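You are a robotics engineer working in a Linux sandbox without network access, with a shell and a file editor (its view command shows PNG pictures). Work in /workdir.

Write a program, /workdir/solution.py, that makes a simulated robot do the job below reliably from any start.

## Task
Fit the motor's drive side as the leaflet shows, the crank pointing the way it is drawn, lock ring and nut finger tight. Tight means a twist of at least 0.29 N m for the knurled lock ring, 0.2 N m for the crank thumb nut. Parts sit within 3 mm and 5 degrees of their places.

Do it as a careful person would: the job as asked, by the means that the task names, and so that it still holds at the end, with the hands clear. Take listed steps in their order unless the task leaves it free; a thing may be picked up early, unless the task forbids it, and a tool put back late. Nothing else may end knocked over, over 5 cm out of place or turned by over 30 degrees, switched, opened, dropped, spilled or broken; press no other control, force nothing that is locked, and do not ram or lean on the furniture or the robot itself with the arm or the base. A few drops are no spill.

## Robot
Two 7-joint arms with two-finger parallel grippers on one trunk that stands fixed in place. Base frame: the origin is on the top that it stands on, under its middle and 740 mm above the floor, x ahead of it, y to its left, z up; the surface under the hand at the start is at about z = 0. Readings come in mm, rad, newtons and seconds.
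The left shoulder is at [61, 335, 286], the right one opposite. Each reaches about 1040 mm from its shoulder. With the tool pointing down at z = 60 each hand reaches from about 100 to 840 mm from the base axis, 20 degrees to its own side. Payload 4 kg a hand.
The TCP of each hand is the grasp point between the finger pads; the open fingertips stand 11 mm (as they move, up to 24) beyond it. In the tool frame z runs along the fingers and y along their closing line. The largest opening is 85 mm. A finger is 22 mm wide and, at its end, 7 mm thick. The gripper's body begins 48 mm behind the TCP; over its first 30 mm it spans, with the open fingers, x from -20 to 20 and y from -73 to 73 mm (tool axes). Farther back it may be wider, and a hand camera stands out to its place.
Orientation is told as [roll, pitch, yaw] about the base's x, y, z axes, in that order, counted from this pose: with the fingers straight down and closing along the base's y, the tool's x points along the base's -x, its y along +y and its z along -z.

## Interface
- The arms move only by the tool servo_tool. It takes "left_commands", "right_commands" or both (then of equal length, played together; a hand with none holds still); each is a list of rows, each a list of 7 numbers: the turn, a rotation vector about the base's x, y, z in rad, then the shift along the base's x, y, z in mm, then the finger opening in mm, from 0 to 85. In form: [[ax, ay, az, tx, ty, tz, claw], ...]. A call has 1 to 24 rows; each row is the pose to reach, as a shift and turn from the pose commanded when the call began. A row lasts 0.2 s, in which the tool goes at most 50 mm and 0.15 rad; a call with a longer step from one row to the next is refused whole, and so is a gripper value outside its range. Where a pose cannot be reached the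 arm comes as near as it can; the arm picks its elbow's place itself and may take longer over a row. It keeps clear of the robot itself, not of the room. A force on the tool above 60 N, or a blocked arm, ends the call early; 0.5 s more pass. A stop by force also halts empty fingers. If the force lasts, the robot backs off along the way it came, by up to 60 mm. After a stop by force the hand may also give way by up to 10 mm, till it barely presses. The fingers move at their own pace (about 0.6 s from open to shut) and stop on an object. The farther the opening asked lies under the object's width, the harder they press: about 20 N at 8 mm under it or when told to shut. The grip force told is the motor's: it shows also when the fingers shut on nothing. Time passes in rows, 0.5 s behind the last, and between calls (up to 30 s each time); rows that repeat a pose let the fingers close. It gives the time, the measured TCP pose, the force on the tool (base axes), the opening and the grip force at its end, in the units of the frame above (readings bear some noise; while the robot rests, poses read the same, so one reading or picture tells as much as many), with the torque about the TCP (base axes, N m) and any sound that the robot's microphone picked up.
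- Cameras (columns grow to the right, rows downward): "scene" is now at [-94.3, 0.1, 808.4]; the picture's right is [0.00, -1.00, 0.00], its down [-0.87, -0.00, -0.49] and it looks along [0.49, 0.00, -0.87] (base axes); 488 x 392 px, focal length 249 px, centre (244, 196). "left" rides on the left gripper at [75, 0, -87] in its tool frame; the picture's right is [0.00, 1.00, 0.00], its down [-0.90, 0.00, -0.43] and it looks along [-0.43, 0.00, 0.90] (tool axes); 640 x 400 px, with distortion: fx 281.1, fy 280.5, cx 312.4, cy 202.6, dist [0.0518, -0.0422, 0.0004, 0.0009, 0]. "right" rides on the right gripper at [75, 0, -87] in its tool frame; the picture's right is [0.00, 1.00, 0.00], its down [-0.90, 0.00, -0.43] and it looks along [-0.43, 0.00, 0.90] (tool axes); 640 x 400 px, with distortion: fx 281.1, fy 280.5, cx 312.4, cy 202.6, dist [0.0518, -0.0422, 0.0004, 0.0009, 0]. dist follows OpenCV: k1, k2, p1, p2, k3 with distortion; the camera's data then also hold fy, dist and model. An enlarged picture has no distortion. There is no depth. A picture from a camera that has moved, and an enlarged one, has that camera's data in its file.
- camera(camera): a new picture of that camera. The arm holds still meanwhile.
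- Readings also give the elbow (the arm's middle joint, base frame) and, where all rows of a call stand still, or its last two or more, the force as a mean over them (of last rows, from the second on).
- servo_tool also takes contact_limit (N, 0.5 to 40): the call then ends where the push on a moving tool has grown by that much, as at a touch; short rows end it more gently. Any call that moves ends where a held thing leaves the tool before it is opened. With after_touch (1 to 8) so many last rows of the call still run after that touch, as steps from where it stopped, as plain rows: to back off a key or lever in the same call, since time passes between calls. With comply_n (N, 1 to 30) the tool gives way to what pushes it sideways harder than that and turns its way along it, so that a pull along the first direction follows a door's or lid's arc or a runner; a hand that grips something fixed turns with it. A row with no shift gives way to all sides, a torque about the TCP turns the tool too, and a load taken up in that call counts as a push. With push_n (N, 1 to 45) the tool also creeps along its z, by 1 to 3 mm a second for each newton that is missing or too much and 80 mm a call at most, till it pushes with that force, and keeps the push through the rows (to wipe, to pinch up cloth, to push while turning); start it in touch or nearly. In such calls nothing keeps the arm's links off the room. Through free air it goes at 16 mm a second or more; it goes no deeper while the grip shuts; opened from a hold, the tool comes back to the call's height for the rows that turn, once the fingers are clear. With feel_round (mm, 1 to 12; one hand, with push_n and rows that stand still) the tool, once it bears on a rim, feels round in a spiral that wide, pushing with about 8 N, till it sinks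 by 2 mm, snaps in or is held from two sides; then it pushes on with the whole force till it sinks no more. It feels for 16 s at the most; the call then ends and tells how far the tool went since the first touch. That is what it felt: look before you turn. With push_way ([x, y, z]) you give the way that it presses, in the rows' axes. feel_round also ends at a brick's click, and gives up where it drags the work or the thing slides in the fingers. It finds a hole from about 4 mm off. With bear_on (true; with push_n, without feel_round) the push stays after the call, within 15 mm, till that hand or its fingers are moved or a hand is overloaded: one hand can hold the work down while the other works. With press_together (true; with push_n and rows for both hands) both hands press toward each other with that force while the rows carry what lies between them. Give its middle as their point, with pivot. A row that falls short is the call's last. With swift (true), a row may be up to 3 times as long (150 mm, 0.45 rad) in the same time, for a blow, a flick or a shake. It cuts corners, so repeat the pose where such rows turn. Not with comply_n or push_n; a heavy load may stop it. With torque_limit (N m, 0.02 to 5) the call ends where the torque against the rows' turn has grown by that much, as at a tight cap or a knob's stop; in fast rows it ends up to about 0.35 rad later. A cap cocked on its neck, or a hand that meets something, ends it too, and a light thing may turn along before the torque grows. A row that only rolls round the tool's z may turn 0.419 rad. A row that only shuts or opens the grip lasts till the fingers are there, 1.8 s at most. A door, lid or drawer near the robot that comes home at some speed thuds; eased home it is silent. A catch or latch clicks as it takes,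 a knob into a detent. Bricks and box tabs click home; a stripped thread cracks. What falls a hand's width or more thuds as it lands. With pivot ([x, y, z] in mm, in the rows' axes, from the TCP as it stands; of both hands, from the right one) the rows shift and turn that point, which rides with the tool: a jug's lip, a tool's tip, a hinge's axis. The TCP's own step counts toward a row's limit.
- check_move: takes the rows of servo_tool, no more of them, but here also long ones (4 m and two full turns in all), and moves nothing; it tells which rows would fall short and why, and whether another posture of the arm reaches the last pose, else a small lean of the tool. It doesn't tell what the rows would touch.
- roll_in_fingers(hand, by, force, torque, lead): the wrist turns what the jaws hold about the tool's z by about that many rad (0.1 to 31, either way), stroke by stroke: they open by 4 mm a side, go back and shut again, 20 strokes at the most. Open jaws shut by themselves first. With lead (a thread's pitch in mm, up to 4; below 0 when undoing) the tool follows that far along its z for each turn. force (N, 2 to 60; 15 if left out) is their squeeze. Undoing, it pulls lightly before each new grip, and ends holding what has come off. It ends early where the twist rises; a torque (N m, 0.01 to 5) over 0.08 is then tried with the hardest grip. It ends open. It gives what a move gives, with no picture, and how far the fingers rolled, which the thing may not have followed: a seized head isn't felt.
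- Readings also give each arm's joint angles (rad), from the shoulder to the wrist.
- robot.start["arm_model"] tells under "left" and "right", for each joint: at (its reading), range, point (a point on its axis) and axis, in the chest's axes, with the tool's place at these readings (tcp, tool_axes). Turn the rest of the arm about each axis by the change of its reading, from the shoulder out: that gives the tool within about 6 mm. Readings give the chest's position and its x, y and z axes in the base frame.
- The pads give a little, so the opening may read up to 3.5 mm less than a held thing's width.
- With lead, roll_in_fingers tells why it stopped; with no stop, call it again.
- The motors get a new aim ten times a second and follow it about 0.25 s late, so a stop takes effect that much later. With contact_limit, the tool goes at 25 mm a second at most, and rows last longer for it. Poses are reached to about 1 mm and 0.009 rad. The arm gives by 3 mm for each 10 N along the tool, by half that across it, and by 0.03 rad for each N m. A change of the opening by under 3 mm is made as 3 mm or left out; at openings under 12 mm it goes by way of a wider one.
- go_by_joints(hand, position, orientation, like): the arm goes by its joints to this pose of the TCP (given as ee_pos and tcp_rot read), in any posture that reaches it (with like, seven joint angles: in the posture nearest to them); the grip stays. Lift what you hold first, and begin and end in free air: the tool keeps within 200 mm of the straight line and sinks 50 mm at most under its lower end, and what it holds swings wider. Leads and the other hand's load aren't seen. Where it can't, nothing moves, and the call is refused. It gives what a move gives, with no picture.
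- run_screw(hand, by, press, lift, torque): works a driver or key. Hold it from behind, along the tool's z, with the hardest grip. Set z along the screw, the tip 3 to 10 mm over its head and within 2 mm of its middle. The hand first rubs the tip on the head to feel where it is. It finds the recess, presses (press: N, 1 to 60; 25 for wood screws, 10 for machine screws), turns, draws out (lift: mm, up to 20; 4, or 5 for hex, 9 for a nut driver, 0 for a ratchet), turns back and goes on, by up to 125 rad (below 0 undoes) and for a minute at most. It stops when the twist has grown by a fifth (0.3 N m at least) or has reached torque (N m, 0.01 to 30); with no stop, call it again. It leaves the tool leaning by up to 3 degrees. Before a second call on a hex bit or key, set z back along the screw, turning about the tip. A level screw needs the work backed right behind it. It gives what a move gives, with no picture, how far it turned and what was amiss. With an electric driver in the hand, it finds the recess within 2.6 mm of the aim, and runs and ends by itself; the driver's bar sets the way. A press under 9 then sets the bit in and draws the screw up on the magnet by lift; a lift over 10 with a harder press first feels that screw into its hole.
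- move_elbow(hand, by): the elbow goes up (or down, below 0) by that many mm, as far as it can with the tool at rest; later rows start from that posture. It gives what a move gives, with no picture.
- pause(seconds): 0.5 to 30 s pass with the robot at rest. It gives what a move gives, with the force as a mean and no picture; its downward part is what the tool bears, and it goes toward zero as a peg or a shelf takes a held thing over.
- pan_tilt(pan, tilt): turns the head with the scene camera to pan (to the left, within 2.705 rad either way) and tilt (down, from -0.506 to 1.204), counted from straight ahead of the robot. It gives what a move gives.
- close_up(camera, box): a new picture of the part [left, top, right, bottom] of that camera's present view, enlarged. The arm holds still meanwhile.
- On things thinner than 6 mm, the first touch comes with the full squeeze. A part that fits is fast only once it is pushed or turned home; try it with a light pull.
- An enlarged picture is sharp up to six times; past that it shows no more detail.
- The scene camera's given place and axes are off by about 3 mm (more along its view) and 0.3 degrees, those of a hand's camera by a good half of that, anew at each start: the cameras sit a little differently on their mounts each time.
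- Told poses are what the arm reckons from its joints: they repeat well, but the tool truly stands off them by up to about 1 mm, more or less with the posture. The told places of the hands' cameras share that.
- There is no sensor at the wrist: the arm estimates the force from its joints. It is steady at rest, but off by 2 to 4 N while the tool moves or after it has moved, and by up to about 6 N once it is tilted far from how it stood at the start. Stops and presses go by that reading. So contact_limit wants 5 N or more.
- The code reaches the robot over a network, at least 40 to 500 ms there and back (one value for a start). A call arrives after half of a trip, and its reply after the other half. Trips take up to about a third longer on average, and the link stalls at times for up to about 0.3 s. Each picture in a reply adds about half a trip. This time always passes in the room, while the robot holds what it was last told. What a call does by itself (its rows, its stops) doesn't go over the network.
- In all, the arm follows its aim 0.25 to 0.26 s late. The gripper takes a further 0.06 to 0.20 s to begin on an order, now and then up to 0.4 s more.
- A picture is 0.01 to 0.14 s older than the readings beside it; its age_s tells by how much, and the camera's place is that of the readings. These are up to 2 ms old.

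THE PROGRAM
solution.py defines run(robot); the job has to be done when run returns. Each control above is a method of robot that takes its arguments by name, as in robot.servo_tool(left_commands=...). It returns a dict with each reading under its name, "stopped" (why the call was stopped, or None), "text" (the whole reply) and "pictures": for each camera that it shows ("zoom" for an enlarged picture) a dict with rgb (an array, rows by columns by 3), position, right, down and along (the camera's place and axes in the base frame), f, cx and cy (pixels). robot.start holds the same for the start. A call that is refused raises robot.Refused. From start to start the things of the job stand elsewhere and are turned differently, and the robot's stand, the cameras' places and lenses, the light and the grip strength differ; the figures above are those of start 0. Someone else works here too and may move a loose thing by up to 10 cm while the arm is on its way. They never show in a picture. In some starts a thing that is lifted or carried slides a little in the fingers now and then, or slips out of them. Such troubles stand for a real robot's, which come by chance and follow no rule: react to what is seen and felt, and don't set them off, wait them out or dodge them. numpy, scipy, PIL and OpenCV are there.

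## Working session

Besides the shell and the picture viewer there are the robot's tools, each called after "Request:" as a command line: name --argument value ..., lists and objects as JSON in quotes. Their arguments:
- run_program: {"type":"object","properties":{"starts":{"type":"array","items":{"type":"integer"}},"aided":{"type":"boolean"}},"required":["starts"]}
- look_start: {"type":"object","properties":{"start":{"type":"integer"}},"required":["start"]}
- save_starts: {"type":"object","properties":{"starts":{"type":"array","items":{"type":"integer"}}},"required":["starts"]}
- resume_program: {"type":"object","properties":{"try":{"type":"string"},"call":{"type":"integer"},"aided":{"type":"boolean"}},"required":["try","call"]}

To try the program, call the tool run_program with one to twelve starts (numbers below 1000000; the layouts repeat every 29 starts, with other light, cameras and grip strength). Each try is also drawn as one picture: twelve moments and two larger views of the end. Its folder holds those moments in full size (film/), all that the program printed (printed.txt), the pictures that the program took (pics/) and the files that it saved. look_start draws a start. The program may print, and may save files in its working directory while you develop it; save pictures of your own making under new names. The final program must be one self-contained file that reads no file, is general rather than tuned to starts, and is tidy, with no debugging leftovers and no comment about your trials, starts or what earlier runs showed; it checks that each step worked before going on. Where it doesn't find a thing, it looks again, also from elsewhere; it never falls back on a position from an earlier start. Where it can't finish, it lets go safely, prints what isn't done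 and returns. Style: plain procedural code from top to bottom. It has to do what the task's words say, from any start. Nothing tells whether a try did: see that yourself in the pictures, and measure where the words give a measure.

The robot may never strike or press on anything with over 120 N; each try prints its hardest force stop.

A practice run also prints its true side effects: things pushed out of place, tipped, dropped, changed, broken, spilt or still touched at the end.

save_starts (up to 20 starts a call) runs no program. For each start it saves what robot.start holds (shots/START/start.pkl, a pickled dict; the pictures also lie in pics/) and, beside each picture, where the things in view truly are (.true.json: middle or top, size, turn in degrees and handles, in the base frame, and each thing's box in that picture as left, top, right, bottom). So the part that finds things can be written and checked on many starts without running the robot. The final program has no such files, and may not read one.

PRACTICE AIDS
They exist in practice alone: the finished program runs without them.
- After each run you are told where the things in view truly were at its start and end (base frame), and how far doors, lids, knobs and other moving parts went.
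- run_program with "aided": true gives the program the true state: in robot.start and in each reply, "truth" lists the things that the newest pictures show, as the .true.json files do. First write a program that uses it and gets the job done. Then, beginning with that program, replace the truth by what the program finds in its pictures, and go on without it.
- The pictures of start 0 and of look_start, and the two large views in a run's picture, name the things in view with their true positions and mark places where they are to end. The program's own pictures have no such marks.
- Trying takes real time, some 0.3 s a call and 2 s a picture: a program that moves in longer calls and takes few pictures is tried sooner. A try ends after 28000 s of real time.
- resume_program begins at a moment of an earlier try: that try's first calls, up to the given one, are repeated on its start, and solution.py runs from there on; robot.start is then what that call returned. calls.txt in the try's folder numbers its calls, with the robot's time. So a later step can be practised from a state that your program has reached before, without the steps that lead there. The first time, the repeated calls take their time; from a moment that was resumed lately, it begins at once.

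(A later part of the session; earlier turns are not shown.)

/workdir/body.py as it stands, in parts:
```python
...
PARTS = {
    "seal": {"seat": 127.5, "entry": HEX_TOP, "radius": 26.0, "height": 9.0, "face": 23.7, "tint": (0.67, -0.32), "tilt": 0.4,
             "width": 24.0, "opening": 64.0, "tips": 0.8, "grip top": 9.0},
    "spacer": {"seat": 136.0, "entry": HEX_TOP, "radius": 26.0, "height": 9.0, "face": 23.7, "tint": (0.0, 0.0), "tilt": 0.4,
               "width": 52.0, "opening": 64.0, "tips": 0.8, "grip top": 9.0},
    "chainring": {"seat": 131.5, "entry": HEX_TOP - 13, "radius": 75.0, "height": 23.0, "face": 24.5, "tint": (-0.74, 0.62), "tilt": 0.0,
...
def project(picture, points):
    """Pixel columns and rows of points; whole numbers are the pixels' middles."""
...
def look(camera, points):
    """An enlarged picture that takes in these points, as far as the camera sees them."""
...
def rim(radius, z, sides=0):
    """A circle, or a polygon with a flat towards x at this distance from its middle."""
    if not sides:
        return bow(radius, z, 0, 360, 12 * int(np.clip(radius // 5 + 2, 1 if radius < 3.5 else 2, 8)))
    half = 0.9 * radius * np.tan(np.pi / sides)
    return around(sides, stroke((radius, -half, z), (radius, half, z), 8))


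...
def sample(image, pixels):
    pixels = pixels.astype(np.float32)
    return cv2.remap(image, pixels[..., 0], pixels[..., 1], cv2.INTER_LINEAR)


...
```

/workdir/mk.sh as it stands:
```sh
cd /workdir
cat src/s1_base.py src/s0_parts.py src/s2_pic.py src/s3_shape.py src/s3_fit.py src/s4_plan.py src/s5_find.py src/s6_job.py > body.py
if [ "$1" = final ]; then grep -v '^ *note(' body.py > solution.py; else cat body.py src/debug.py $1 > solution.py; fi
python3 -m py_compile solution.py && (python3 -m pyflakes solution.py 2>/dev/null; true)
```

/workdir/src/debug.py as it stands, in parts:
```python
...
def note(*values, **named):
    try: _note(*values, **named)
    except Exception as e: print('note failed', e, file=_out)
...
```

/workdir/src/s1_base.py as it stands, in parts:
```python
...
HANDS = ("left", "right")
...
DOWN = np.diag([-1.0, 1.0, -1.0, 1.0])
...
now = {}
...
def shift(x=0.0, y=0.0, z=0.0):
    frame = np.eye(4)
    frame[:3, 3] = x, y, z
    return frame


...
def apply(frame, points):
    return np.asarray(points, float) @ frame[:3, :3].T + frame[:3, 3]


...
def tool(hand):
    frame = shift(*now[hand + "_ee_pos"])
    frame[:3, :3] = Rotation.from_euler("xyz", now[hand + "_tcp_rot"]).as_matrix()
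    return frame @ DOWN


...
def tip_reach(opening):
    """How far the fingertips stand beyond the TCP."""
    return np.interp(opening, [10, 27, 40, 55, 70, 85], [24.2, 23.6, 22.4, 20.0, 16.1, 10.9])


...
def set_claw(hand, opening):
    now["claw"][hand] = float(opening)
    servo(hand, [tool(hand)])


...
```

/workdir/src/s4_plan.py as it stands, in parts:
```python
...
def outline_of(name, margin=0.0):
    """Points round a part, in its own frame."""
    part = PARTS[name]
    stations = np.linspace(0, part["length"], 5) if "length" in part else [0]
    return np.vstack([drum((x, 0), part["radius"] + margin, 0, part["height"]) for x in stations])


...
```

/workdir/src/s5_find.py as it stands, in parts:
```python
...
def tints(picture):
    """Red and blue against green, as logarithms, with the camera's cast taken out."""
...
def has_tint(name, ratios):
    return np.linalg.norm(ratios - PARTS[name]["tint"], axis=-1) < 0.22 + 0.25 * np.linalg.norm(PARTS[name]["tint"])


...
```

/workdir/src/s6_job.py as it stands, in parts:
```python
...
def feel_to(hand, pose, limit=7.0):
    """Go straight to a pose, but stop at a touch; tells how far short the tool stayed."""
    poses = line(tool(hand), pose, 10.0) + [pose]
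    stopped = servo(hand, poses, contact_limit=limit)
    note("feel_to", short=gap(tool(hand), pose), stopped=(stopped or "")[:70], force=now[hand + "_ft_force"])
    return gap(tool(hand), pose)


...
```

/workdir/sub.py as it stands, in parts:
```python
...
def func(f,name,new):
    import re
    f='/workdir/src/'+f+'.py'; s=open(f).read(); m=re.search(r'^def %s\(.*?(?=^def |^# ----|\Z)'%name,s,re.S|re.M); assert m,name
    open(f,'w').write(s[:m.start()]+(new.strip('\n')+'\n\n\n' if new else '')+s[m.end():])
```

```bash
cd /workdir && cat rs.py t4.py resume_tail.py sub.py sh.py nt.sh; for s in 11 13; do echo == $s; grep -v "survey" runs/029_start$s/notes.txt | cut -c1-230 | tail -14; done
```

```text
# rs.py testfile run run ... : builds a solution for resume_program; testfile defines test(robot)
import sys,re,pickle,glob,subprocess,numpy as np
am=pickle.load(open('shots/0/start.pkl','rb'))['arm_model']
am={h:{'point':np.array(am[h]['point']).tolist()} for h in('left','right')}
S={}
for r in sys.argv[2:]:
    d=sorted(glob.glob('runs/*'+r))[-1]; v={}
    for m in re.finditer(r'spindle (left|right) \[(\S+) (\S+) \S+\] .* yaw (\S+) error=(\[.*\])',open(d+'/notes.txt').read()):
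        v[m[1]]=(float(m[2]),float(m[3]),float(m[4]),eval(m[5]))
    ts=[float(l.split()[1]) for l in open(d+'/calls.txt')]
    S[r]=(v,ts)
open('resume_tail.py','w').write(f'''
_S={S!r}
def _run(robot):
    t=robot.start['t']
    v,_=min(_S.values(),key=lambda s:min(abs(x-t) for x in s[1])) if not globals().get('WHICH') else _S[WHICH]
    now.update(robot.start,robot=robot,arm_model={am!r},fitted=[],places={{}},lenses={{}})
    for c in('scene','left','right'): now['lenses'][c]=call('camera',camera=c)['pictures'][c]
    now.update({{"claw":{{h:(0. if now[h+'_grasp_force']>8 else min(85.,now[h+'_opening'])) for h in HANDS}},"held":dict.fromkeys(HANDS),"failed grips":[],"false finds":{{}},
      "start tools":{{h:tool(h) for h in HANDS}},"spindle by":{{h:shift(*v[h][:2])@turn(z=np.radians(v[h][2])) for h in HANDS}},
      "camera error":dict({{h:np.array(v[h][3]) for h in HANDS}},scene=np.zeros(3))}})
    now['spindle']=now['spindle by']['right']
    test(min(HANDS,key=lambda h:np.linalg.norm(tool(h)[:2,3]-now['spindle'][:2,3])))
'''+open(sys.argv[1]).read())
subprocess.run(['sh','mk.sh','resume_tail.py'])
WHICH='027_start34'
def test(hand):
    now['claw'][hand]=13.
    hold=shift(z=tip_reach(24)+.8)@DOWN
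    now['held'][hand]='seal',hold
    def st(t): note(t,tool(hand)@hold,name='seal',opening=now[hand+'_opening'],force=now[hand+'_grasp_force'],F=now[hand+'_ft_force'])
    goal=tool(hand)@hold
    look(hand,apply(tool(hand)@hold,outline_of('seal',16))); st('over')
    for z in (214,207,207,207,200,194,188,182,176):
        feel_to(hand,shift(z=z-goal[2,3])@goal@np.linalg.inv(hold)); st('at %d'%z)
        look(hand,apply(tool(hand)@hold,outline_of('seal',16))); st('  then')

_S={'027_start34': ({'left': (404.6, -35.4, -90.3, [-1.3, 0.73, 1.16]), 'right': (405.2, -35.7, -90.1, [0.91, 0.98, 0.49])}, [0.1, 2.7, 7.3, 7.3, 10.7, 10.8, 13.3, 13.4, 13.6, 18.2, 20.1, 20.2, 20.4, 23.8, 27.3, 27.3, 30.9, 30.9, 31.1, 35.7, 37.7, 37.7, 37.9, 41.3, 41.4, 41.4, 50.7, 53.3, 53.3, 53.7, 54.6, 56.0, 56.1, 57.0, 58.8, 60.3, 61.7, 62.5, 66.1, 68.3, 69.5, 70.5, 70.6, 71.9, 72.0, 72.3, 73.3, 74.6, 74.7, 75.6, 77.3, 79.4, 80.8, 81.1, 85.7, 87.3, 88.9, 90.0, 91.2, 92.2, 93.1, 93.2, 96.6, 96.6, 96.7, 105.6, 105.7, 105.8, 105.9, 106.1, 110.7, 112.6, 112.7, 112.8, 113.1, 114.8, 115.0, 116.8, 116.8, 117.0, 117.2, 119.0, 119.0, 123.6, 125.6, 125.6, 125.7, 126.0, 127.3, 127.4, 132.0, 133.9, 134.0, 134.1, 134.2, 135.6, 139.7, 139.7, 141.7, 141.8, 141.8, 142.1, 144.1, 144.2, 146.3, 146.4, 146.5, 146.6, 148.8, 148.8, 151.6, 151.7, 151.8, 152.2, 154.9, 155.0, 157.8, 157.8, 158.1, 158.4, 161.1, 161.2, 165.8, 167.7, 167.8, 167.9, 168.2, 169.8, 169.8, 174.4, 176.4, 176.5, 176.6])}
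def _run(robot):
    t=robot.start['t']
    v,_=min(_S.values(),key=lambda s:min(abs(x-t) for x in s[1])) if not globals().get('WHICH') else _S[WHICH]
    now.update(robot.start,robot=robot,arm_model={'left': {'point': [[60.0, 330.0, -128.3], [61.1, 335.3, 0.0], [80.4, 337.9, 209.6], [94.9, 329.0, 419.4], [261.4, 203.8, 427.5], [347.8, 142.6, 431.6], [348.1, 142.3, 264.1]]}, 'right': {'point': [[60.0, -330.0, -128.3], [58.6, -335.2, 0.0], [119.7, -358.7, 200.1], [178.8, -371.1, 401.7], [340.9, -240.5, 390.1], [425.1, -176.5, 383.4], [424.8, -176.3, 216.0]]}},fitted=[],places={},lenses={})
    for c in('scene','left','right'): now['lenses'][c]=call('camera',camera=c)['pictures'][c]
    now.update({"claw":{h:(0. if now[h+'_grasp_force']>8 else min(85.,now[h+'_opening'])) for h in HANDS},"held":dict.fromkeys(HANDS),"failed grips":[],"false finds":{},
      "start tools":{h:tool(h) for h in HANDS},"spindle by":{h:shift(*v[h][:2])@turn(z=np.radians(v[h][2])) for h in HANDS},
      "camera error":dict({h:np.array(v[h][3]) for h in HANDS},scene=np.zeros(3))})
    now['spindle']=now['spindle by']['right']
    test(min(HANDS,key=lambda h:np.linalg.norm(tool(h)[:2,3]-now['spindle'][:2,3])))
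WHICH='027_start34'
def test(hand):
    now['claw'][hand]=13.
    hold=shift(z=tip_reach(24)+.8)@DOWN
    now['held'][hand]='seal',hold
    def st(t): note(t,tool(hand)@hold,name='seal',opening=now[hand+'_opening'],force=now[hand+'_grasp_force'],F=now[hand+'_ft_force'])
    goal=tool(hand)@hold
    look(hand,apply(tool(hand)@hold,outline_of('seal',16))); st('over')
    for z in (214,207,207,207,200,194,188,182,176):
        feel_to(hand,shift(z=z-goal[2,3])@goal@np.linalg.inv(hold)); st('at %d'%z)
        look(hand,apply(tool(hand)@hold,outline_of('seal',16))); st('  then')
def sub(f,a,b,n=1):
    f='/workdir/src/'+f+'.py'; s=open(f).read(); assert s.count(a)>=1,(f,a); open(f,'w').write(s.replace(a,b) if n==0 else s.replace(a,b,n))
def func(f,name,new):
    import re
    f='/workdir/src/'+f+'.py'; s=open(f).read(); m=re.search(r'^def %s\(.*?(?=^def |^# ----|\Z)'%name,s,re.S|re.M); assert m,name
    open(f,'w').write(s[:m.start()]+(new.strip('\n')+'\n\n\n' if new else '')+s[m.end():])
# sh.py cols width run:k,k,k run:k ...  (add 'n' to the width for no overlay)
exec(open('off.py').read())
ims=[];lab=[]
for a in sys.argv[3:]:
    r,ks=a.split(':'); L=load(r)
    for k in ks.split(','):
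        e=L[int(k)]; im=e['pic']['rgb'].copy(); t=''
        for text,vals,named,name in e['notes']:
            key=name or ('motor' if text.split()[0] in('motor','calibrate','respindle') else None)
            if key and len(vals)>1 and vals[0] is not None:
                t+=' '+text+' %.2f'%vals[1]
                if 'n' not in sys.argv[2]: overlay(e['pic'],SHAPES[key],vals[0],im=im)
        if 'fingers' in e['pic'] and 'n' not in sys.argv[2]: cv2.drawContours(im,cv2.findContours(e['pic']['fingers'],0,1)[0],-1,(255,255,0),1)
        ims.append(im); lab.append(f"{r}#{k}{t}")
sheet(ims,int(sys.argv[1]),'pics/a.png',int(sys.argv[2].strip('n')),lab)
# nt.sh run pattern [width]
R=$(ls -d runs/*$1|tail -1); grep -E "${2:-.}" $R/notes.txt | sed 's/stopped=stopped in row \([0-9]*\) ([a-z]* hand): the force on the tool changed by as muc[h]*/TOUCH/; s/ colour=True//' | cut -c1-${3:-200}
== 11
219 #33 sight lock ring [175.7 -271.6 5.2] tilt(0.2 -13.2) yaw 0.0 0.76 colour=True  | true [172.0, -271.0, 11.0] t13 y-95.0 err [ 2.4 -0.6 -0.5]
221 #33 hover right [242.4 -272.0 131.3] tilt(0.1 32.8) yaw -179.9 choices=12 best=99.58 lean=32.83 elbow=165.70 
223 #34 sight lock ring [174.8 -272.3 4.5] tilt(-0.0 -13.3) yaw 0.0 0.82 colour=False  | true [172.0, -271.0, 11.0] t13 y-95.0 err [ 1.5 -1.3 -1.2]
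223 #34 TROUBLE the lock ring is not where it was 
247 #36 hover right [249.1 -294.2 131.3] tilt(9.3 34.8) yaw 165.0 choices=22 best=98.03 lean=36.00 elbow=-44.06 
247 #37 sight lock ring [175.6 -271.8 4.8] tilt(-0.0 -13.4) yaw 0.0 0.79 colour=True  | true [172.0, -271.0, 11.0] t13 y-95.0 err [ 2.3 -0.8 -0.8]
250 #37 hover right [242.0 -271.7 131.2] tilt(-0.0 32.6) yaw 180.0 choices=12 best=99.37 lean=32.64 elbow=-52.01 
251 #38 sight lock ring [174.9 -271.9 4.4] tilt(0.1 -13.4) yaw 0.0 0.81 colour=False  | true [172.0, -271.0, 11.0] t13 y-95.0 err [ 1.7 -0.9 -1.3]
251 #38 TROUBLE the lock ring is not where it was 
269 #40 hover right [249.1 -294.2 131.3] tilt(9.3 34.8) yaw 165.0 choices=22 best=98.03 lean=36.00 elbow=-39.97 
269 #41 sight lock ring [175.6 -272.0 4.8] tilt(-0.0 -13.4) yaw 0.0 0.79 colour=True  | true [172.0, -271.0, 11.0] t13 y-95.0 err [ 2.4 -1.  -0.9]
272 #41 hover right [242.0 -271.9 131.1] tilt(-0.0 32.6) yaw 180.0 choices=12 best=99.40 lean=32.64 elbow=-49.95 
273 #42 sight lock ring [175.2 -271.9 4.5] tilt(0.1 -13.4) yaw -0.0 0.82 colour=False  | true [172.0, -271.0, 11.0] t13 y-95.0 err [ 1.9 -0.9 -1.2]
273 #42 TROUBLE the lock ring is not where it was 
== 13
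421 #42 on spindle lock ring [406.0 -35.1 165.9] tilt(0.0 -0.4) yaw -89.6 0.68 home=0.54  | true [405.0, -35.0, 171.0] t0 y-178.0 err [ 0.9 -0.1  0.4]
425 #42 hover right [293.5 -340.2 145.4] tilt(0.0 24.0) yaw 180.0 choices=110 best=81.90 lean=24.00 elbow=86.21 
425 #43 sight bush [238.0 -338.3 7.7] tilt(0.2 -34.4) yaw 0.0 0.71 colour=False  | true [236.0, -338.0, 12.0] t34 y-88.0 err [-0.6 -0.3 -0.6]
425 #43 TROUBLE the bush is not where it was 
445 #45 hover right [276.8 -379.1 145.4] tilt(17.0 17.0) yaw 135.0 choices=109 best=83.13 lean=24.00 elbow=2.50 
445 #46 sight bush [237.3 -338.0 6.8] tilt(0.1 -34.6) yaw -0.0 0.79 colour=True  | true [236.0, -338.0, 12.0] t34 y-88.0 err [-1.3  0.  -1.5]
448 #46 hover right [280.9 -338.1 141.5] tilt(0.1 23.4) yaw -180.0 choices=23 best=97.16 lean=23.41 elbow=-19.72 
449 #47 sight bush [238.2 -337.6 7.2] tilt(0.1 -34.3) yaw 0.0 0.71 colour=False  | true [236.0, -338.0, 12.0] t34 y-88.0 err [-0.3  0.4 -1.1]
449 #47 TROUBLE the bush is not where it was 
465 #49 hover right [276.7 -378.9 145.4] tilt(17.0 17.0) yaw 135.0 choices=111 best=83.13 lean=24.00 elbow=8.86 
465 #50 sight bush [237.8 -338.2 6.9] tilt(-0.1 -34.6) yaw 0.0 0.80 colour=True  | true [236.0, -338.0, 12.0] t34 y-88.0 err [-0.7 -0.2 -1.4]
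468 #50 hover right [281.4 -338.0 141.6] tilt(-0.1 23.4) yaw 180.0 choices=23 best=97.15 lean=23.42 elbow=-13.80 
469 #51 sight bush [238.3 -337.7 7.3] tilt(0.1 -34.3) yaw -0.0 0.71 colour=False  | true [236.0, -338.0, 12.0] t34 y-88.0 err [-0.3  0.3 -1. ]
469 #51 TROUBLE the bush is not where it was 
```

```bash
cd /workdir && python3 sh.py 3 420 029_start11:33,34 029_start13:43,46 028_start34:0,1 && ls runs/028_start34/pics | head -30; cat runs/028_start34/notes.txt | cut -c1-220
```

```text
071_scene.json
071_scene.png
072_left.json
072_left.png
073_right.json
073_right.png
074_zoom.json
074_zoom.png
076_zoom.json
076_zoom.png
078_zoom.json
078_zoom.png
080_zoom.json
080_zoom.png
082_zoom.json
082_zoom.png
085_zoom.json
085_zoom.png
087_zoom.json
087_zoom.png
089_zoom.json
089_zoom.png
091_zoom.json
091_zoom.png
093_zoom.json
093_zoom.png
87 #0 over [404.5 -34.8 228.4] tilt(0.1 -0.1) yaw 119.6 opening=24.00 force=39.40 F=[-2.3, 1.8, -1.0]  | true [406.0, -35.0, 235.0] t0 y175.0 err [-1.5  0.2 -2.1]
89 #0 feel_to short=0.58 stopped= force=[-0.7, 0.7, -1.4] 
89 #0 at 214 [404.6 -34.3 213.6] tilt(0.2 -0.0) yaw 119.6 opening=24.00 force=39.80 F=[-0.7, 0.7, -1.4]  | true [406.0, -35.0, 220.0] t0 y175.0 err [-1.4  0.7 -1.9]
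89 #1   then [404.6 -34.3 213.6] tilt(0.2 -0.0) yaw 119.6 opening=24.00 force=39.80 F=[-0.7, 0.7, -1.4]  | true [406.0, -35.0, 221.0] t0 y175.0 err [-1.4  0.7 -2.9]
90 #1 feel_to short=0.22 stopped= force=[-0.6, 0.6, 1.1] 
90 #1 at 207 [404.6 -34.5 207.0] tilt(0.2 -0.0) yaw 119.6 opening=25.60 force=40.10 F=[-0.6, 0.6, 1.1]  | true [406.0, -35.0, 216.0] t0 y174.0 err [-1.4  0.5 -4.5]
90 #2   then [404.6 -34.5 207.0] tilt(0.2 -0.0) yaw 119.6 opening=25.60 force=40.10 F=[-0.6, 0.6, 1.1]  | true [406.0, -35.0, 216.0] t1 y174.0 err [-1.4  0.5 -4.5]
91 #2 feel_to short=0.24 stopped= force=[-0.6, 0.5, 1.1] 
91 #2 at 207 [404.6 -34.7 207.2] tilt(0.1 -0.1) yaw 119.6 opening=24.00 force=38.50 F=[-0.6, 0.5, 1.1]  | true [406.0, -35.0, 216.0] t0 y174.0 err [-1.4  0.3 -4.3]
91 #3   then [404.6 -34.7 207.2] tilt(0.1 -0.1) yaw 119.6 opening=24.00 force=38.50 F=[-0.6, 0.5, 1.1]  | true [406.0, -35.0, 216.0] t0 y174.0 err [-1.4  0.3 -4.3]
92 #3 feel_to short=0.99 stopped= force=[-1.0, 1.1, 1.0] 
92 #3 at 207 [404.8 -35.7 207.3] tilt(0.1 -0.1) yaw 119.6 opening=24.00 force=38.90 F=[-1.0, 1.1, 1.0]  | true [406.0, -36.0, 216.0] t0 y174.0 err [-1.2  0.3 -4.2]
92 #4   then [404.8 -35.7 207.3] tilt(0.1 -0.1) yaw 119.6 opening=24.00 force=38.90 F=[-1.0, 1.1, 1.0]  | true [406.0, -36.0, 216.0] t0 y174.0 err [-1.2  0.3 -4.2]
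93 #4 feel_to short=1.11 stopped= force=[-0.1, 1.6, 1.9] 
93 #4 at 200 [403.6 -34.5 199.6] tilt(-0.5 0.0) yaw 119.6 opening=49.20 force=41.20 F=[-0.1, 1.6, 1.9]  | true [405.0, -35.0, 212.0] t0 y172.0 err [-1.4  0.5 -7.9]
93 #5   then [403.6 -34.5 199.6] tilt(-0.5 0.0) yaw 119.6 opening=49.20 force=41.20 F=[-0.1, 1.6, 1.9]  | true [405.0, -35.0, 212.0] t0 y172.0 err [-1.4  0.5 -7.9]
94 #5 feel_to short=0.42 stopped= force=[-0.4, 1.9, 1.1] 
94 #5 at 194 [404.6 -34.7 193.6] tilt(0.2 -0.0) yaw 119.6 opening=51.60 force=39.60 F=[-0.4, 1.9, 1.1]  | true [406.0, -36.0, 206.0] t0 y172.0 err [-1.4  1.3 -7.9]
94 #6   then [404.6 -34.7 193.6] tilt(0.2 -0.0) yaw 119.6 opening=51.60 force=39.60 F=[-0.4, 1.9, 1.1]  | true [406.0, -36.0, 206.0] t0 y172.0 err [-1.4  1.3 -7.9]
96 #6 feel_to short=0.36 stopped= force=[-1.8, 1.1, 2.5] 
96 #6 at 188 [404.7 -34.7 188.3] tilt(0.2 -0.0) yaw 119.6 opening=51.60 force=39.80 F=[-1.8, 1.1, 2.5]  | true [407.0, -36.0, 201.0] t0 y172.0 err [-2.3  1.3 -8.2]
96 #7   then [404.7 -34.7 188.3] tilt(0.2 -0.0) yaw 119.6 opening=51.60 force=39.80 F=[-1.8, 1.1, 2.5]  | true [407.0, -36.0, 201.0] t0 y172.0 err [-2.3  1.3 -8.2]
97 #7 feel_to short=0.66 stopped= force=[-1.2, 1.0, 0.1] 
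97 #7 at 182 [405.0 -34.2 181.7] tilt(0.3 -0.5) yaw 119.1 opening=51.60 force=39.90 F=[-1.2, 1.0, 0.1]  | true [407.0, -35.0, 194.0] t1 y172.0 err [-2.   0.8 -7.8]
97 #8   then [405.0 -34.2 181.7] tilt(0.3 -0.5) yaw 119.1 opening=51.60 force=39.90 F=[-1.2, 1.0, 0.1]  | true [407.0, -35.0, 194.0] t1 y172.0 err [-2.   0.8 -7.8]
98 #8 feel_to short=1.01 stopped= force=[-2.7, 2.0, 0.9] 
98 #8 at 176 [403.6 -35.5 175.9] tilt(-0.2 0.1) yaw 119.6 opening=51.60 force=39.80 F=[-2.7, 2.0, 0.9]  | true [406.0, -36.0, 189.0] t0 y172.0 err [-2.3  0.5 -8.6]
98 #9   then [403.6 -35.5 175.9] tilt(-0.2 0.1) yaw 119.6 opening=51.60 force=39.80 F=[-2.7, 2.0, 0.9]  | true [406.0, -36.0, 189.0] t0 y172.0 err [-2.3  0.5 -8.6]
```

View /workdir/pics/a.png

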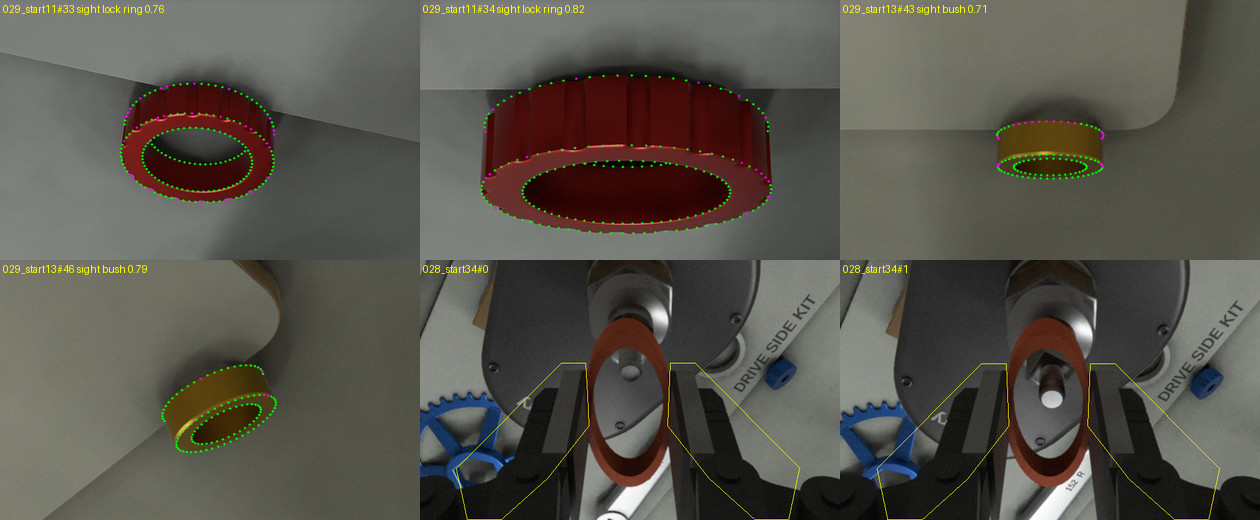

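```bash
cd /workdir && sed -n '54,62p' runs/029_start9/calls.txt; echo; grep -n "" runs/029_start16/calls.txt | awk '$2>84&&$2<96'; echo; awk '$2>103&&$2<116' runs/029_start34/calls.txt
python3 - <<'E'
from sub import *
func('s5_find','right_colour','''
def right_colour(picture, name, pose):
    """Whether a part has its colour at this pose: on its top face, or on its wall, since the top may shine."""
    part = PARTS[name]
    rings = [rim(part["face"], part["height"] - 0.3)] + [rim(part["radius"], part["height"] / 2)] * any(part["tint"])
    return any(has_tint(name, sample(tints(picture), project(picture, apply(pose, ring["points"]))[None])[0]).mean() > 0.3
               for ring in rings)
''')
E
cat > t5.py <<'E'
def test(hand):
    now['claw'][hand]=13.
    hold=shift(z=tip_reach(24)+.8)@DOWN
    now['held'][hand]='seal',hold
    def st(t): note(t,tool(hand)@hold,name='seal',opening=now[hand+'_opening'],force=now[hand+'_grasp_force'],F=now[hand+'_ft_force'])
    goal=tool(hand)@hold
    look(hand,apply(tool(hand)@hold,outline_of('seal',16))); st('over')
    for z in (195,195,195):
        feel_to(hand,shift(z=z-goal[2,3])@goal@np.linalg.inv(hold)); st('at %d'%z)
        look(hand,apply(tool(hand)@hold,outline_of('seal',16))); st('  then')
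E
python3 rs.py t5.py 029_start9 029_start16 029_start34
```

```text
54 91.0 s servo_tool
55 92.7 s servo_tool
56 94.1 s servo_tool
57 94.1 s check_move
58 97.3 s servo_tool
59 98.8 s servo_tool
60 99.7 s servo_tool
61 100.7 s servo_tool
62 101.8 s servo_tool

53:53 84.1 s check_move
54:54 88.9 s servo_tool
55:55 90.4 s servo_tool
56:56 92.2 s servo_tool
57:57 93.5 s servo_tool
58:58 94.5 s servo_tool
59:59 95.6 s servo_tool
60:60 95.8 s check_move

72 104.2 s servo_tool
73 104.2 s check_move
74 109.6 s servo_tool
75 110.9 s servo_tool
76 112.9 s servo_tool
77 113.4 s servo_tool
78 115.2 s servo_tool
79 115.9 s servo_tool
```

```bash
cd /workdir && python3 - <<'E'
s=open('rs.py').read()
s=s.replace("key=lambda s:min(abs(x-t) for x in s[1]))","key=lambda s:min(abs(x-t) for x in s[1])+min(np.hypot(*(np.array(robot.start[h+'_ee_pos'][:2])-s[0]['left'][:2])) for h in HANDS)/1000)")
open('rs.py','w').write(s)
E
python3 rs.py t5.py 029_start9 029_start16 029_start34
```

```text
(no output)
```

Request:
resume_program --try "runs/029_start9" --call 58 --aided true

```text
start 9: the program ran to its end; ended at 103 s after 10 calls; force stops 0; side effects: drive motor is still touched; picture: runs/030_start9/film.png
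truly, at the start (base frame, mm): dust seal middle [177.0, 342.0, 14.0], turned 2.0 degrees; chainring spacer middle [118.0, -22.0, 9.0], turned 113.0 degrees; dished chainring middle [315.0, 325.0, 21.0], turned -78.0 degrees; chain guard middle [343.0, -177.0, 20.0], turned 79.0 degrees; spindle bush middle [185.0, -172.0, 14.0], turned -74.0 degrees; short crank middle [175.0, 127.0, 18.0], turned -94.0 degrees; knurled lock ring middle [188.0, -109.0, 15.0], turned 76.0 degrees; crank thumb nut middle [94.0, -114.0, 7.0], turned -158.0 degrees; cradled motor middle [305.0, 94.0, 113.0], turned -90.0 degrees; motor leaflet middle [528.0, 354.0, 133.0], turned -89.0 degrees; drive kit board middle [275.0, 90.0, 5.0], turned -90.0 degrees
truly, at the end (base frame, mm): dust seal middle [311.0, 66.0, 169.0], turned -117.0 degrees; chainring spacer middle [118.0, -22.0, 9.0], turned 113.0 degrees; dished chainring middle [315.0, 325.0, 21.0], turned -78.0 degrees; chain guard middle [315.0, -164.0, 20.0], turned 79.0 degrees; spindle bush middle [185.0, -172.0, 14.0], turned -74.0 degrees; short crank middle [175.0, 127.0, 18.0], turned -95.0 degrees; knurled lock ring middle [188.0, -109.0, 15.0], turned 76.0 degrees; crank thumb nut middle [94.0, -114.0, 7.0], turned -158.0 degrees; cradled motor middle [305.0, 94.0, 113.0], turned -90.0 degrees; drive kit board middle [275.0, 90.0, 5.0], turned -90.0 degrees; motor leaflet middle [528.0, 354.0, 133.0], turned -89.0 degrees
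END fitted 0 t 102 real 215 cpu 0
```

Request:
resume_program --try "runs/029_start16" --call 55 --aided true

```text
start 16: the program ran to its end; ended at 96 s after 10 calls; force stops 0; side effects: drive motor is still touched; picture: runs/031_start16/film.png
truly, at the start (base frame, mm): dust seal middle [149.0, 266.0, 5.0], turned -56.0 degrees; chainring spacer middle [148.0, -169.0, 5.0], turned -172.0 degrees; dished chainring middle [415.0, 125.0, 21.0], turned -78.0 degrees; chain guard middle [476.0, -425.0, 19.0], turned -28.0 degrees; spindle bush middle [266.0, -446.0, 14.0], turned 39.0 degrees; short crank middle [292.0, -10.0, 18.0], turned 89.0 degrees; knurled lock ring middle [249.0, -319.0, 15.0], turned -152.0 degrees; crank thumb nut middle [224.0, -53.0, 7.0], turned 21.0 degrees; motor leaflet middle [624.0, 170.0, 133.0], turned -90.0 degrees; cradled motor middle [405.0, -105.0, 113.0], turned -90.0 degrees; drive kit board middle [375.0, -110.0, 5.0], turned -90.0 degrees
truly, at the end (base frame, mm): dust seal middle [405.0, -136.0, 158.0], turned 42.0 degrees; chainring spacer middle [148.0, -169.0, 5.0], turned -172.0 degrees; dished chainring middle [415.0, 125.0, 21.0], turned -78.0 degrees; chain guard middle [476.0, -425.0, 19.0], turned -28.0 degrees; spindle bush middle [266.0, -446.0, 14.0], turned 39.0 degrees; short crank middle [292.0, -10.0, 18.0], turned 89.0 degrees; knurled lock ring middle [249.0, -319.0, 15.0], turned -152.0 degrees; crank thumb nut middle [224.0, -53.0, 7.0], turned 21.0 degrees; cradled motor middle [405.0, -105.0, 113.0], turned -90.0 degrees; drive kit board middle [375.0, -110.0, 5.0], turned -90.0 degrees; motor leaflet middle [624.0, 170.0, 133.0], turned -90.0 degrees
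END fitted 0 t 96 real 144 cpu 0
```

Request:
resume_program --try "runs/029_start34" --call 75 --aided true

```text
start 34: the program ran to its end; ended at 116 s after 10 calls; force stops 0; side effects: drive motor is still touched; picture: runs/032_start34/film.png
truly, at the start (base frame, mm): dust seal middle [285.0, 290.0, 14.0], turned -90.0 degrees; chainring spacer middle [295.0, 16.0, 14.0], turned 94.0 degrees; dished chainring middle [415.0, 225.0, 21.0], turned -78.0 degrees; chain guard middle [438.0, -277.0, 20.0], turned -71.0 degrees; spindle bush middle [233.0, -308.0, 10.0], turned -58.0 degrees; short crank middle [275.0, 151.0, 18.0], turned -90.0 degrees; knurled lock ring middle [95.0, -91.0, 6.0], turned 104.0 degrees; crank thumb nut middle [231.0, 8.0, 11.0], turned 79.0 degrees; motor leaflet middle [625.0, 260.0, 133.0], turned -90.0 degrees; cradled motor middle [405.0, -6.0, 113.0], turned -90.0 degrees; drive kit board middle [375.0, -10.0, 5.0], turned -90.0 degrees
truly, at the end (base frame, mm): dust seal middle [406.0, -34.0, 158.0], turned 135.0 degrees; chainring spacer middle [295.0, 16.0, 14.0], turned 94.0 degrees; dished chainring middle [415.0, 225.0, 21.0], turned -78.0 degrees; chain guard middle [438.0, -277.0, 20.0], turned -71.0 degrees; spindle bush middle [233.0, -308.0, 10.0], turned -58.0 degrees; short crank middle [275.0, 151.0, 18.0], turned -90.0 degrees; knurled lock ring middle [95.0, -91.0, 6.0], turned 104.0 degrees; crank thumb nut middle [231.0, 8.0, 11.0], turned 79.0 degrees; cradled motor middle [405.0, -6.0, 113.0], turned -90.0 degrees; drive kit board middle [375.0, -10.0, 5.0], turned -90.0 degrees; motor leaflet middle [625.0, 260.0, 133.0], turned -90.0 degrees
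END fitted 0 t 115 real 168 cpu 0
```

```bash
cd /workdir && for r in $(ls -d runs/* | tail -3); do echo $r; cut -c1-220 $r/notes.txt; done
```

```text
runs/030_start9
97 #0 over [304.8 64.1 226.9] tilt(0.1 0.3) yaw 75.5 opening=24.40 force=30.20 F=[-2.0, -0.5, -1.5]  | true [304.0, 65.0, 231.0] t0 y-132.0 err [ 0.8 -0.9  0.4]
100 #0 feel_to short=1.16 stopped= force=[1.8, -2.3, 2.4] 
100 #0 at 195 [305.4 63.9 196.0] tilt(-0.5 0.1) yaw 75.5 opening=18.00 force=6.00 F=[1.8, -2.3, 2.4]  | true [311.0, 65.0, 170.0] t37 y-120.0 err [-5.5 -1.1 30.5]
100 #1   then [305.4 63.9 196.0] tilt(-0.5 0.1) yaw 75.5 opening=18.00 force=6.00 F=[1.8, -2.3, 2.4]  | true [311.0, 66.0, 170.0] t38 y-116.0 err [-5.5 -2.1 30.5]
101 #1 feel_to short=1.33 stopped= force=[1.0, -1.9, 2.9] 
101 #1 at 195 [305.4 63.9 196.2] tilt(0.3 0.1) yaw 75.6 opening=15.20 force=17.60 F=[1.0, -1.9, 2.9]  | true [311.0, 66.0, 169.0] t37 y-117.0 err [-5.6 -2.1 31.7]
101 #2   then [305.4 63.9 196.2] tilt(0.3 0.1) yaw 75.6 opening=15.20 force=17.60 F=[1.0, -1.9, 2.9]  | true [311.0, 66.0, 169.0] t37 y-117.0 err [-5.6 -2.1 31.7]
102 #2 feel_to short=1.31 stopped= force=[2.8, -1.1, 4.5] 
102 #2 at 195 [305.3 63.9 196.2] tilt(0.1 0.3) yaw 75.5 opening=15.20 force=18.00 F=[2.8, -1.1, 4.5]  | true [311.0, 66.0, 169.0] t37 y-117.0 err [-5.7 -2.1 31.7]
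102 #3   then [305.3 63.9 196.2] tilt(0.1 0.3) yaw 75.5 opening=15.20 force=18.00 F=[2.8, -1.1, 4.5]  | true [311.0, 66.0, 169.0] t37 y-117.0 err [-5.7 -2.1 31.7]
runs/031_start16
90 #0 over [404.1 -135.3 229.5] tilt(0.1 -0.1) yaw -134.8 opening=24.00 force=40.60 F=[-0.3, 1.1, -1.8]  | true [405.0, -134.0, 232.0] t0 y36.0 err [-0.9 -1.3  2. ]
93 #0 feel_to short=6.30 stopped=stopped in row 4 (left hand): the held thing left the tool; the comman force=[0.3, 1.1, 2.0] 
93 #0 at 195 [404.2 -135.4 201.3] tilt(0.1 -0.1) yaw -134.8 opening=12.40 force=0.10 F=[0.3, 1.1, 2.0]  | true [405.0, -136.0, 158.0] t22 y41.0 err [-0.9  0.5 47.8]
93 #1   then [404.2 -135.4 201.3] tilt(0.1 -0.1) yaw -134.8 opening=12.40 force=0.10 F=[0.3, 1.1, 2.0]  | true [405.0, -136.0, 158.0] t22 y41.0 err [-0.9  0.5 47.8]
95 #1 feel_to short=6.30 stopped=stopped in row 2 (left hand): the force on the tool changed by as much force=[0.2, 0.7, 2.5] 
95 #1 at 195 [404.2 -135.5 201.3] tilt(0.1 -0.1) yaw -134.8 opening=12.40 force=0.00 F=[0.2, 0.7, 2.5]  | true [405.0, -136.0, 158.0] t23 y41.0 err [-0.8  0.5 47.8]
95 #2   then [404.2 -135.5 201.3] tilt(0.1 -0.1) yaw -134.8 opening=12.40 force=0.00 F=[0.2, 0.7, 2.5]  | true [405.0, -136.0, 158.0] t23 y41.0 err [-0.8  0.5 47.8]
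96 #2 feel_to short=6.40 stopped=stopped in row 2 (left hand): the force on the tool changed by as much force=[-0.2, 1.2, 1.5] 
96 #2 at 195 [404.3 -135.5 201.4] tilt(0.2 0.0) yaw -134.8 opening=12.40 force=0.20 F=[-0.2, 1.2, 1.5]  | true [405.0, -136.0, 158.0] t23 y42.0 err [-0.7  0.5 47.9]
96 #3   then [404.3 -135.5 201.4] tilt(0.2 0.0) yaw -134.8 opening=12.40 force=0.20 F=[-0.2, 1.2, 1.5]  | true [405.0, -136.0, 158.0] t23 y42.0 err [-0.7  0.5 47.9]
runs/032_start34
111 #0 over [405.0 -34.1 228.1] tilt(0.5 0.2) yaw 90.2 opening=24.00 force=39.70 F=[-1.2, 1.6, -0.9]  | true [406.0, -35.0, 232.0] t0 y180.0 err [-1.   0.9  0.6]
113 #0 feel_to short=1.11 stopped=stopped in row 5 (left hand): the held thing left the tool; the comman force=[-4.0, 1.9, 0.9] 
113 #0 at 195 [404.2 -34.8 194.7] tilt(0.5 0.3) yaw 90.1 opening=12.80 force=0.60 F=[-4.0, 1.9, 0.9]  | true [406.0, -32.0, 162.0] t18 y139.0 err [-1.8 -2.8 37.2]
113 #1   then [404.2 -34.8 194.7] tilt(0.5 0.3) yaw 90.1 opening=12.80 force=0.60 F=[-4.0, 1.9, 0.9]  | true [406.0, -34.0, 160.0] t22 y138.0 err [-1.8 -0.8 39.2]
114 #1 feel_to short=0.86 stopped= force=[-4.3, 0.9, -0.1] 
114 #1 at 195 [404.2 -34.1 194.7] tilt(0.5 0.3) yaw 90.1 opening=12.80 force=1.40 F=[-4.3, 0.9, -0.1]  | true [406.0, -34.0, 158.0] t19 y135.0 err [-1.8 -0.1 41.2]
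114 #2   then [404.2 -34.1 194.7] tilt(0.5 0.3) yaw 90.1 opening=12.80 force=1.40 F=[-4.3, 0.9, -0.1]  | true [406.0, -34.0, 158.0] t19 y135.0 err [-1.8 -0.1 41.2]
115 #2 feel_to short=0.81 stopped= force=[-4.2, 1.6, -1.0] 
115 #2 at 195 [404.2 -34.0 194.9] tilt(0.5 0.3) yaw 90.1 opening=12.80 force=1.20 F=[-4.2, 1.6, -1.0]  | true [406.0, -34.0, 158.0] t19 y135.0 err [-1.8 -0.  41.4]
115 #3   then [404.2 -34.0 194.9] tilt(0.5 0.3) yaw 90.1 opening=12.80 force=1.20 F=[-4.2, 1.6, -1.0]  | true [406.0, -34.0, 158.0] t19 y135.0 err [-1.8 -0.  41.4]
```

```bash
cd /workdir && cat > t5.py <<'E'
def test(hand):
    now['claw'][hand]=13.
    hold=shift(z=tip_reach(24)+.8)@DOWN
    now['held'][hand]='seal',hold
    def st(t): note(t,tool(hand)@hold,name='seal',opening=now[hand+'_opening'],force=now[hand+'_grasp_force'],F=now[hand+'_ft_force'])
    goal=tool(hand)@hold
    look(hand,apply(tool(hand)@hold,outline_of('seal',16))); st('over')
    set_claw(hand,22)
    look(hand,apply(tool(hand)@hold,outline_of('seal',16))); st('eased')
    for z in (213,211,209,207,205,205,200):
        feel_to(hand,shift(z=z-goal[2,3])@goal@np.linalg.inv(hold))
        look(hand,apply(tool(hand)@hold,outline_of('seal',16))); st('at %d'%z)
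E
python3 rs.py t5.py 029_start9 029_start16 029_start34
```

```text
(no output)
```

Request:
resume_program --try "runs/029_start9" --call 58 --aided true

```text
start 9: the program ran to its end; ended at 107 s after 20 calls; force stops 0; side effects: drive seal is still touched; picture: runs/033_start9/film.png
truly, at the start (base frame, mm): dust seal middle [177.0, 342.0, 14.0], turned 2.0 degrees; chainring spacer middle [118.0, -22.0, 9.0], turned 113.0 degrees; dished chainring middle [315.0, 325.0, 21.0], turned -78.0 degrees; chain guard middle [343.0, -177.0, 20.0], turned 79.0 degrees; spindle bush middle [185.0, -172.0, 14.0], turned -74.0 degrees; short crank middle [175.0, 127.0, 18.0], turned -94.0 degrees; knurled lock ring middle [188.0, -109.0, 15.0], turned 76.0 degrees; crank thumb nut middle [94.0, -114.0, 7.0], turned -158.0 degrees; cradled motor middle [305.0, 94.0, 113.0], turned -90.0 degrees; motor leaflet middle [528.0, 354.0, 133.0], turned -89.0 degrees; drive kit board middle [275.0, 90.0, 5.0], turned -90.0 degrees
truly, at the end (base frame, mm): dust seal middle [305.0, 64.0, 205.0], turned -129.0 degrees; chainring spacer middle [118.0, -22.0, 9.0], turned 113.0 degrees; dished chainring middle [315.0, 325.0, 21.0], turned -78.0 degrees; chain guard middle [315.0, -164.0, 20.0], turned 79.0 degrees; spindle bush middle [185.0, -172.0, 14.0], turned -74.0 degrees; short crank middle [175.0, 127.0, 18.0], turned -95.0 degrees; knurled lock ring middle [188.0, -109.0, 15.0], turned 76.0 degrees; crank thumb nut middle [94.0, -114.0, 7.0], turned -158.0 degrees; cradled motor middle [305.0, 94.0, 113.0], turned -90.0 degrees; drive kit board middle [275.0, 90.0, 5.0], turned -90.0 degrees; motor leaflet middle [528.0, 354.0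, 133.0], turned -89.0 degrees
END fitted 0 t 107 real 41 cpu 0
```

Request:
resume_program --try "runs/029_start16" --call 55 --aided true

```text
start 16: the program ran to its end; ended at 103 s after 20 calls; force stops 0; side effects: drive seal is still touched; picture: runs/034_start16/film.png
truly, at the start (base frame, mm): dust seal middle [149.0, 266.0, 5.0], turned -56.0 degrees; chainring spacer middle [148.0, -169.0, 5.0], turned -172.0 degrees; dished chainring middle [415.0, 125.0, 21.0], turned -78.0 degrees; chain guard middle [476.0, -425.0, 19.0], turned -28.0 degrees; spindle bush middle [266.0, -446.0, 14.0], turned 39.0 degrees; short crank middle [292.0, -10.0, 18.0], turned 89.0 degrees; knurled lock ring middle [249.0, -319.0, 15.0], turned -152.0 degrees; crank thumb nut middle [224.0, -53.0, 7.0], turned 21.0 degrees; motor leaflet middle [624.0, 170.0, 133.0], turned -90.0 degrees; cradled motor middle [405.0, -105.0, 113.0], turned -90.0 degrees; drive kit board middle [375.0, -110.0, 5.0], turned -90.0 degrees
truly, at the end (base frame, mm): dust seal middle [405.0, -134.0, 205.0], turned 37.0 degrees; chainring spacer middle [148.0, -169.0, 5.0], turned -172.0 degrees; dished chainring middle [415.0, 125.0, 21.0], turned -78.0 degrees; chain guard middle [476.0, -425.0, 19.0], turned -28.0 degrees; spindle bush middle [266.0, -446.0, 14.0], turned 39.0 degrees; short crank middle [292.0, -10.0, 18.0], turned 89.0 degrees; knurled lock ring middle [249.0, -319.0, 15.0], turned -152.0 degrees; crank thumb nut middle [224.0, -53.0, 7.0], turned 21.0 degrees; cradled motor middle [405.0, -105.0, 113.0], turned -90.0 degrees; drive kit board middle [375.0, -110.0, 5.0], turned -90.0 degrees; motor leaflet middle [624.0, 170.0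, 133.0], turned -90.0 degrees
END fitted 0 t 102 real 38 cpu 0
```

```bash
cd /workdir && for r in $(ls -d runs/* | tail -2); do echo $r; grep -v feel_to $r/notes.txt | cut -c1-220; done; a=$(ls runs | tail -1);  python3 sh.py 3 420n $a:2,3,4,5,6,7
```

```text
runs/033_start9
97 #0 over [304.8 64.1 226.9] tilt(0.1 0.3) yaw 75.5 opening=24.40 force=30.20 F=[-2.0, -0.5, -1.5]  | true [304.0, 65.0, 231.0] t0 y-132.0 err [ 0.8 -0.9  0.4]
99 #1 eased [305.1 63.9 227.4] tilt(-0.5 0.2) yaw 75.5 opening=26.00 force=12.90 F=[-2.8, 0.1, -2.3]  | true [304.0, 64.0, 231.0] t1 y-132.0 err [ 1.1 -0.1  0.9]
100 #2 at 213 [304.0 63.9 212.5] tilt(-0.0 0.3) yaw 75.5 opening=26.00 force=12.80 F=[-1.8, 0.3, -1.8]  | true [304.0, 64.0, 217.0] t0 y-132.0 err [-0.  -0.1 -0. ]
102 #3 at 211 [305.4 64.1 211.9] tilt(0.5 0.4) yaw 75.6 opening=44.80 force=32.50 F=[-3.5, 0.5, -2.5]  | true [305.0, 64.0, 216.0] t1 y-130.0 err [0.5 0.1 0.4]
103 #4 at 209 [304.1 64.8 208.8] tilt(-0.0 0.3) yaw 75.6 opening=50.80 force=31.00 F=[-2.8, 0.7, -3.4]  | true [304.0, 65.0, 214.0] t0 y-129.0 err [ 0.1 -0.2 -0.7]
104 #5 at 207 [305.5 64.1 206.4] tilt(-0.0 0.3) yaw 75.0 opening=51.60 force=30.60 F=[-2.2, 0.7, -1.6]  | true [305.0, 64.0, 212.0] t0 y-129.0 err [ 0.5  0.1 -1.1]
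105 #6 at 205 [304.3 63.8 205.8] tilt(-0.0 0.3) yaw 75.6 opening=51.60 force=30.60 F=[-2.2, -0.7, -1.4]  | true [304.0, 64.0, 211.0] t0 y-129.0 err [ 0.3 -0.2 -0.7]
106 #7 at 205 [304.4 63.9 204.7] tilt(-0.0 0.3) yaw 75.5 opening=51.60 force=31.00 F=[-1.5, -0.4, -1.0]  | true [304.0, 64.0, 210.0] t0 y-129.0 err [ 0.4 -0.1 -0.8]
107 #8 at 200 [305.3 63.8 200.2] tilt(-0.0 0.3) yaw 75.5 opening=51.60 force=30.70 F=[-1.8, -1.8, -0.7]  | true [305.0, 64.0, 205.0] t0 y-129.0 err [ 0.3 -0.2 -0.3]
runs/034_start16
90 #0 over [404.1 -135.3 229.5] tilt(0.1 -0.1) yaw -134.8 opening=24.00 force=40.60 F=[-0.3, 1.1, -1.8]  | true [405.0, -134.0, 232.0] t0 y36.0 err [-0.9 -1.3  2. ]
93 #1 eased [404.3 -135.0 229.3] tilt(0.1 -0.1) yaw -134.8 opening=25.60 force=13.00 F=[-0.4, 1.2, -1.7]  | true [405.0, -134.0, 232.0] t0 y36.0 err [-0.7 -1.   1.8]
95 #2 at 213 [403.6 -135.1 212.3] tilt(0.2 0.0) yaw -134.8 opening=46.00 force=41.20 F=[-1.4, -0.4, 0.1]  | true [405.0, -134.0, 216.0] t0 y37.0 err [-1.4 -1.1  0.8]
96 #3 at 211 [404.6 -135.2 211.3] tilt(0.2 0.0) yaw -134.8 opening=50.90 force=41.40 F=[-1.5, 0.7, -0.1]  | true [406.0, -135.0, 216.0] t0 y37.0 err [-1.4 -0.2 -0.2]
98 #4 at 209 [403.7 -135.3 208.8] tilt(0.1 -0.1) yaw -134.8 opening=51.60 force=40.90 F=[-1.5, -0.1, -0.5]  | true [405.0, -134.0, 213.0] t0 y37.0 err [-1.3 -1.3  0.3]
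99 #5 at 207 [404.8 -135.5 206.8] tilt(0.2 0.0) yaw -134.8 opening=51.60 force=41.00 F=[-1.6, 0.8, -0.3]  | true [406.0, -135.0, 211.0] t0 y37.0 err [-1.2 -0.5  0.3]
100 #6 at 205 [403.3 -135.1 205.1] tilt(0.2 0.0) yaw -134.8 opening=51.60 force=40.80 F=[-0.9, 1.2, -0.3]  | true [404.0, -134.0, 210.0] t0 y37.0 err [-0.7 -1.1 -0.4]
101 #7 at 205 [404.4 -135.4 205.2] tilt(0.0 -0.6) yaw -134.8 opening=51.60 force=40.90 F=[-1.2, 0.8, 1.1]  | true [405.0, -134.0, 210.0] t1 y37.0 err [-0.6 -1.4 -0.3]
102 #8 at 200 [404.6 -135.0 199.7] tilt(0.2 0.0) yaw -134.8 opening=51.60 force=40.50 F=[0.0, 0.9, 0.6]  | true [405.0, -134.0, 204.0] t0 y37.0 err [-0.4 -1.   0.2]
```

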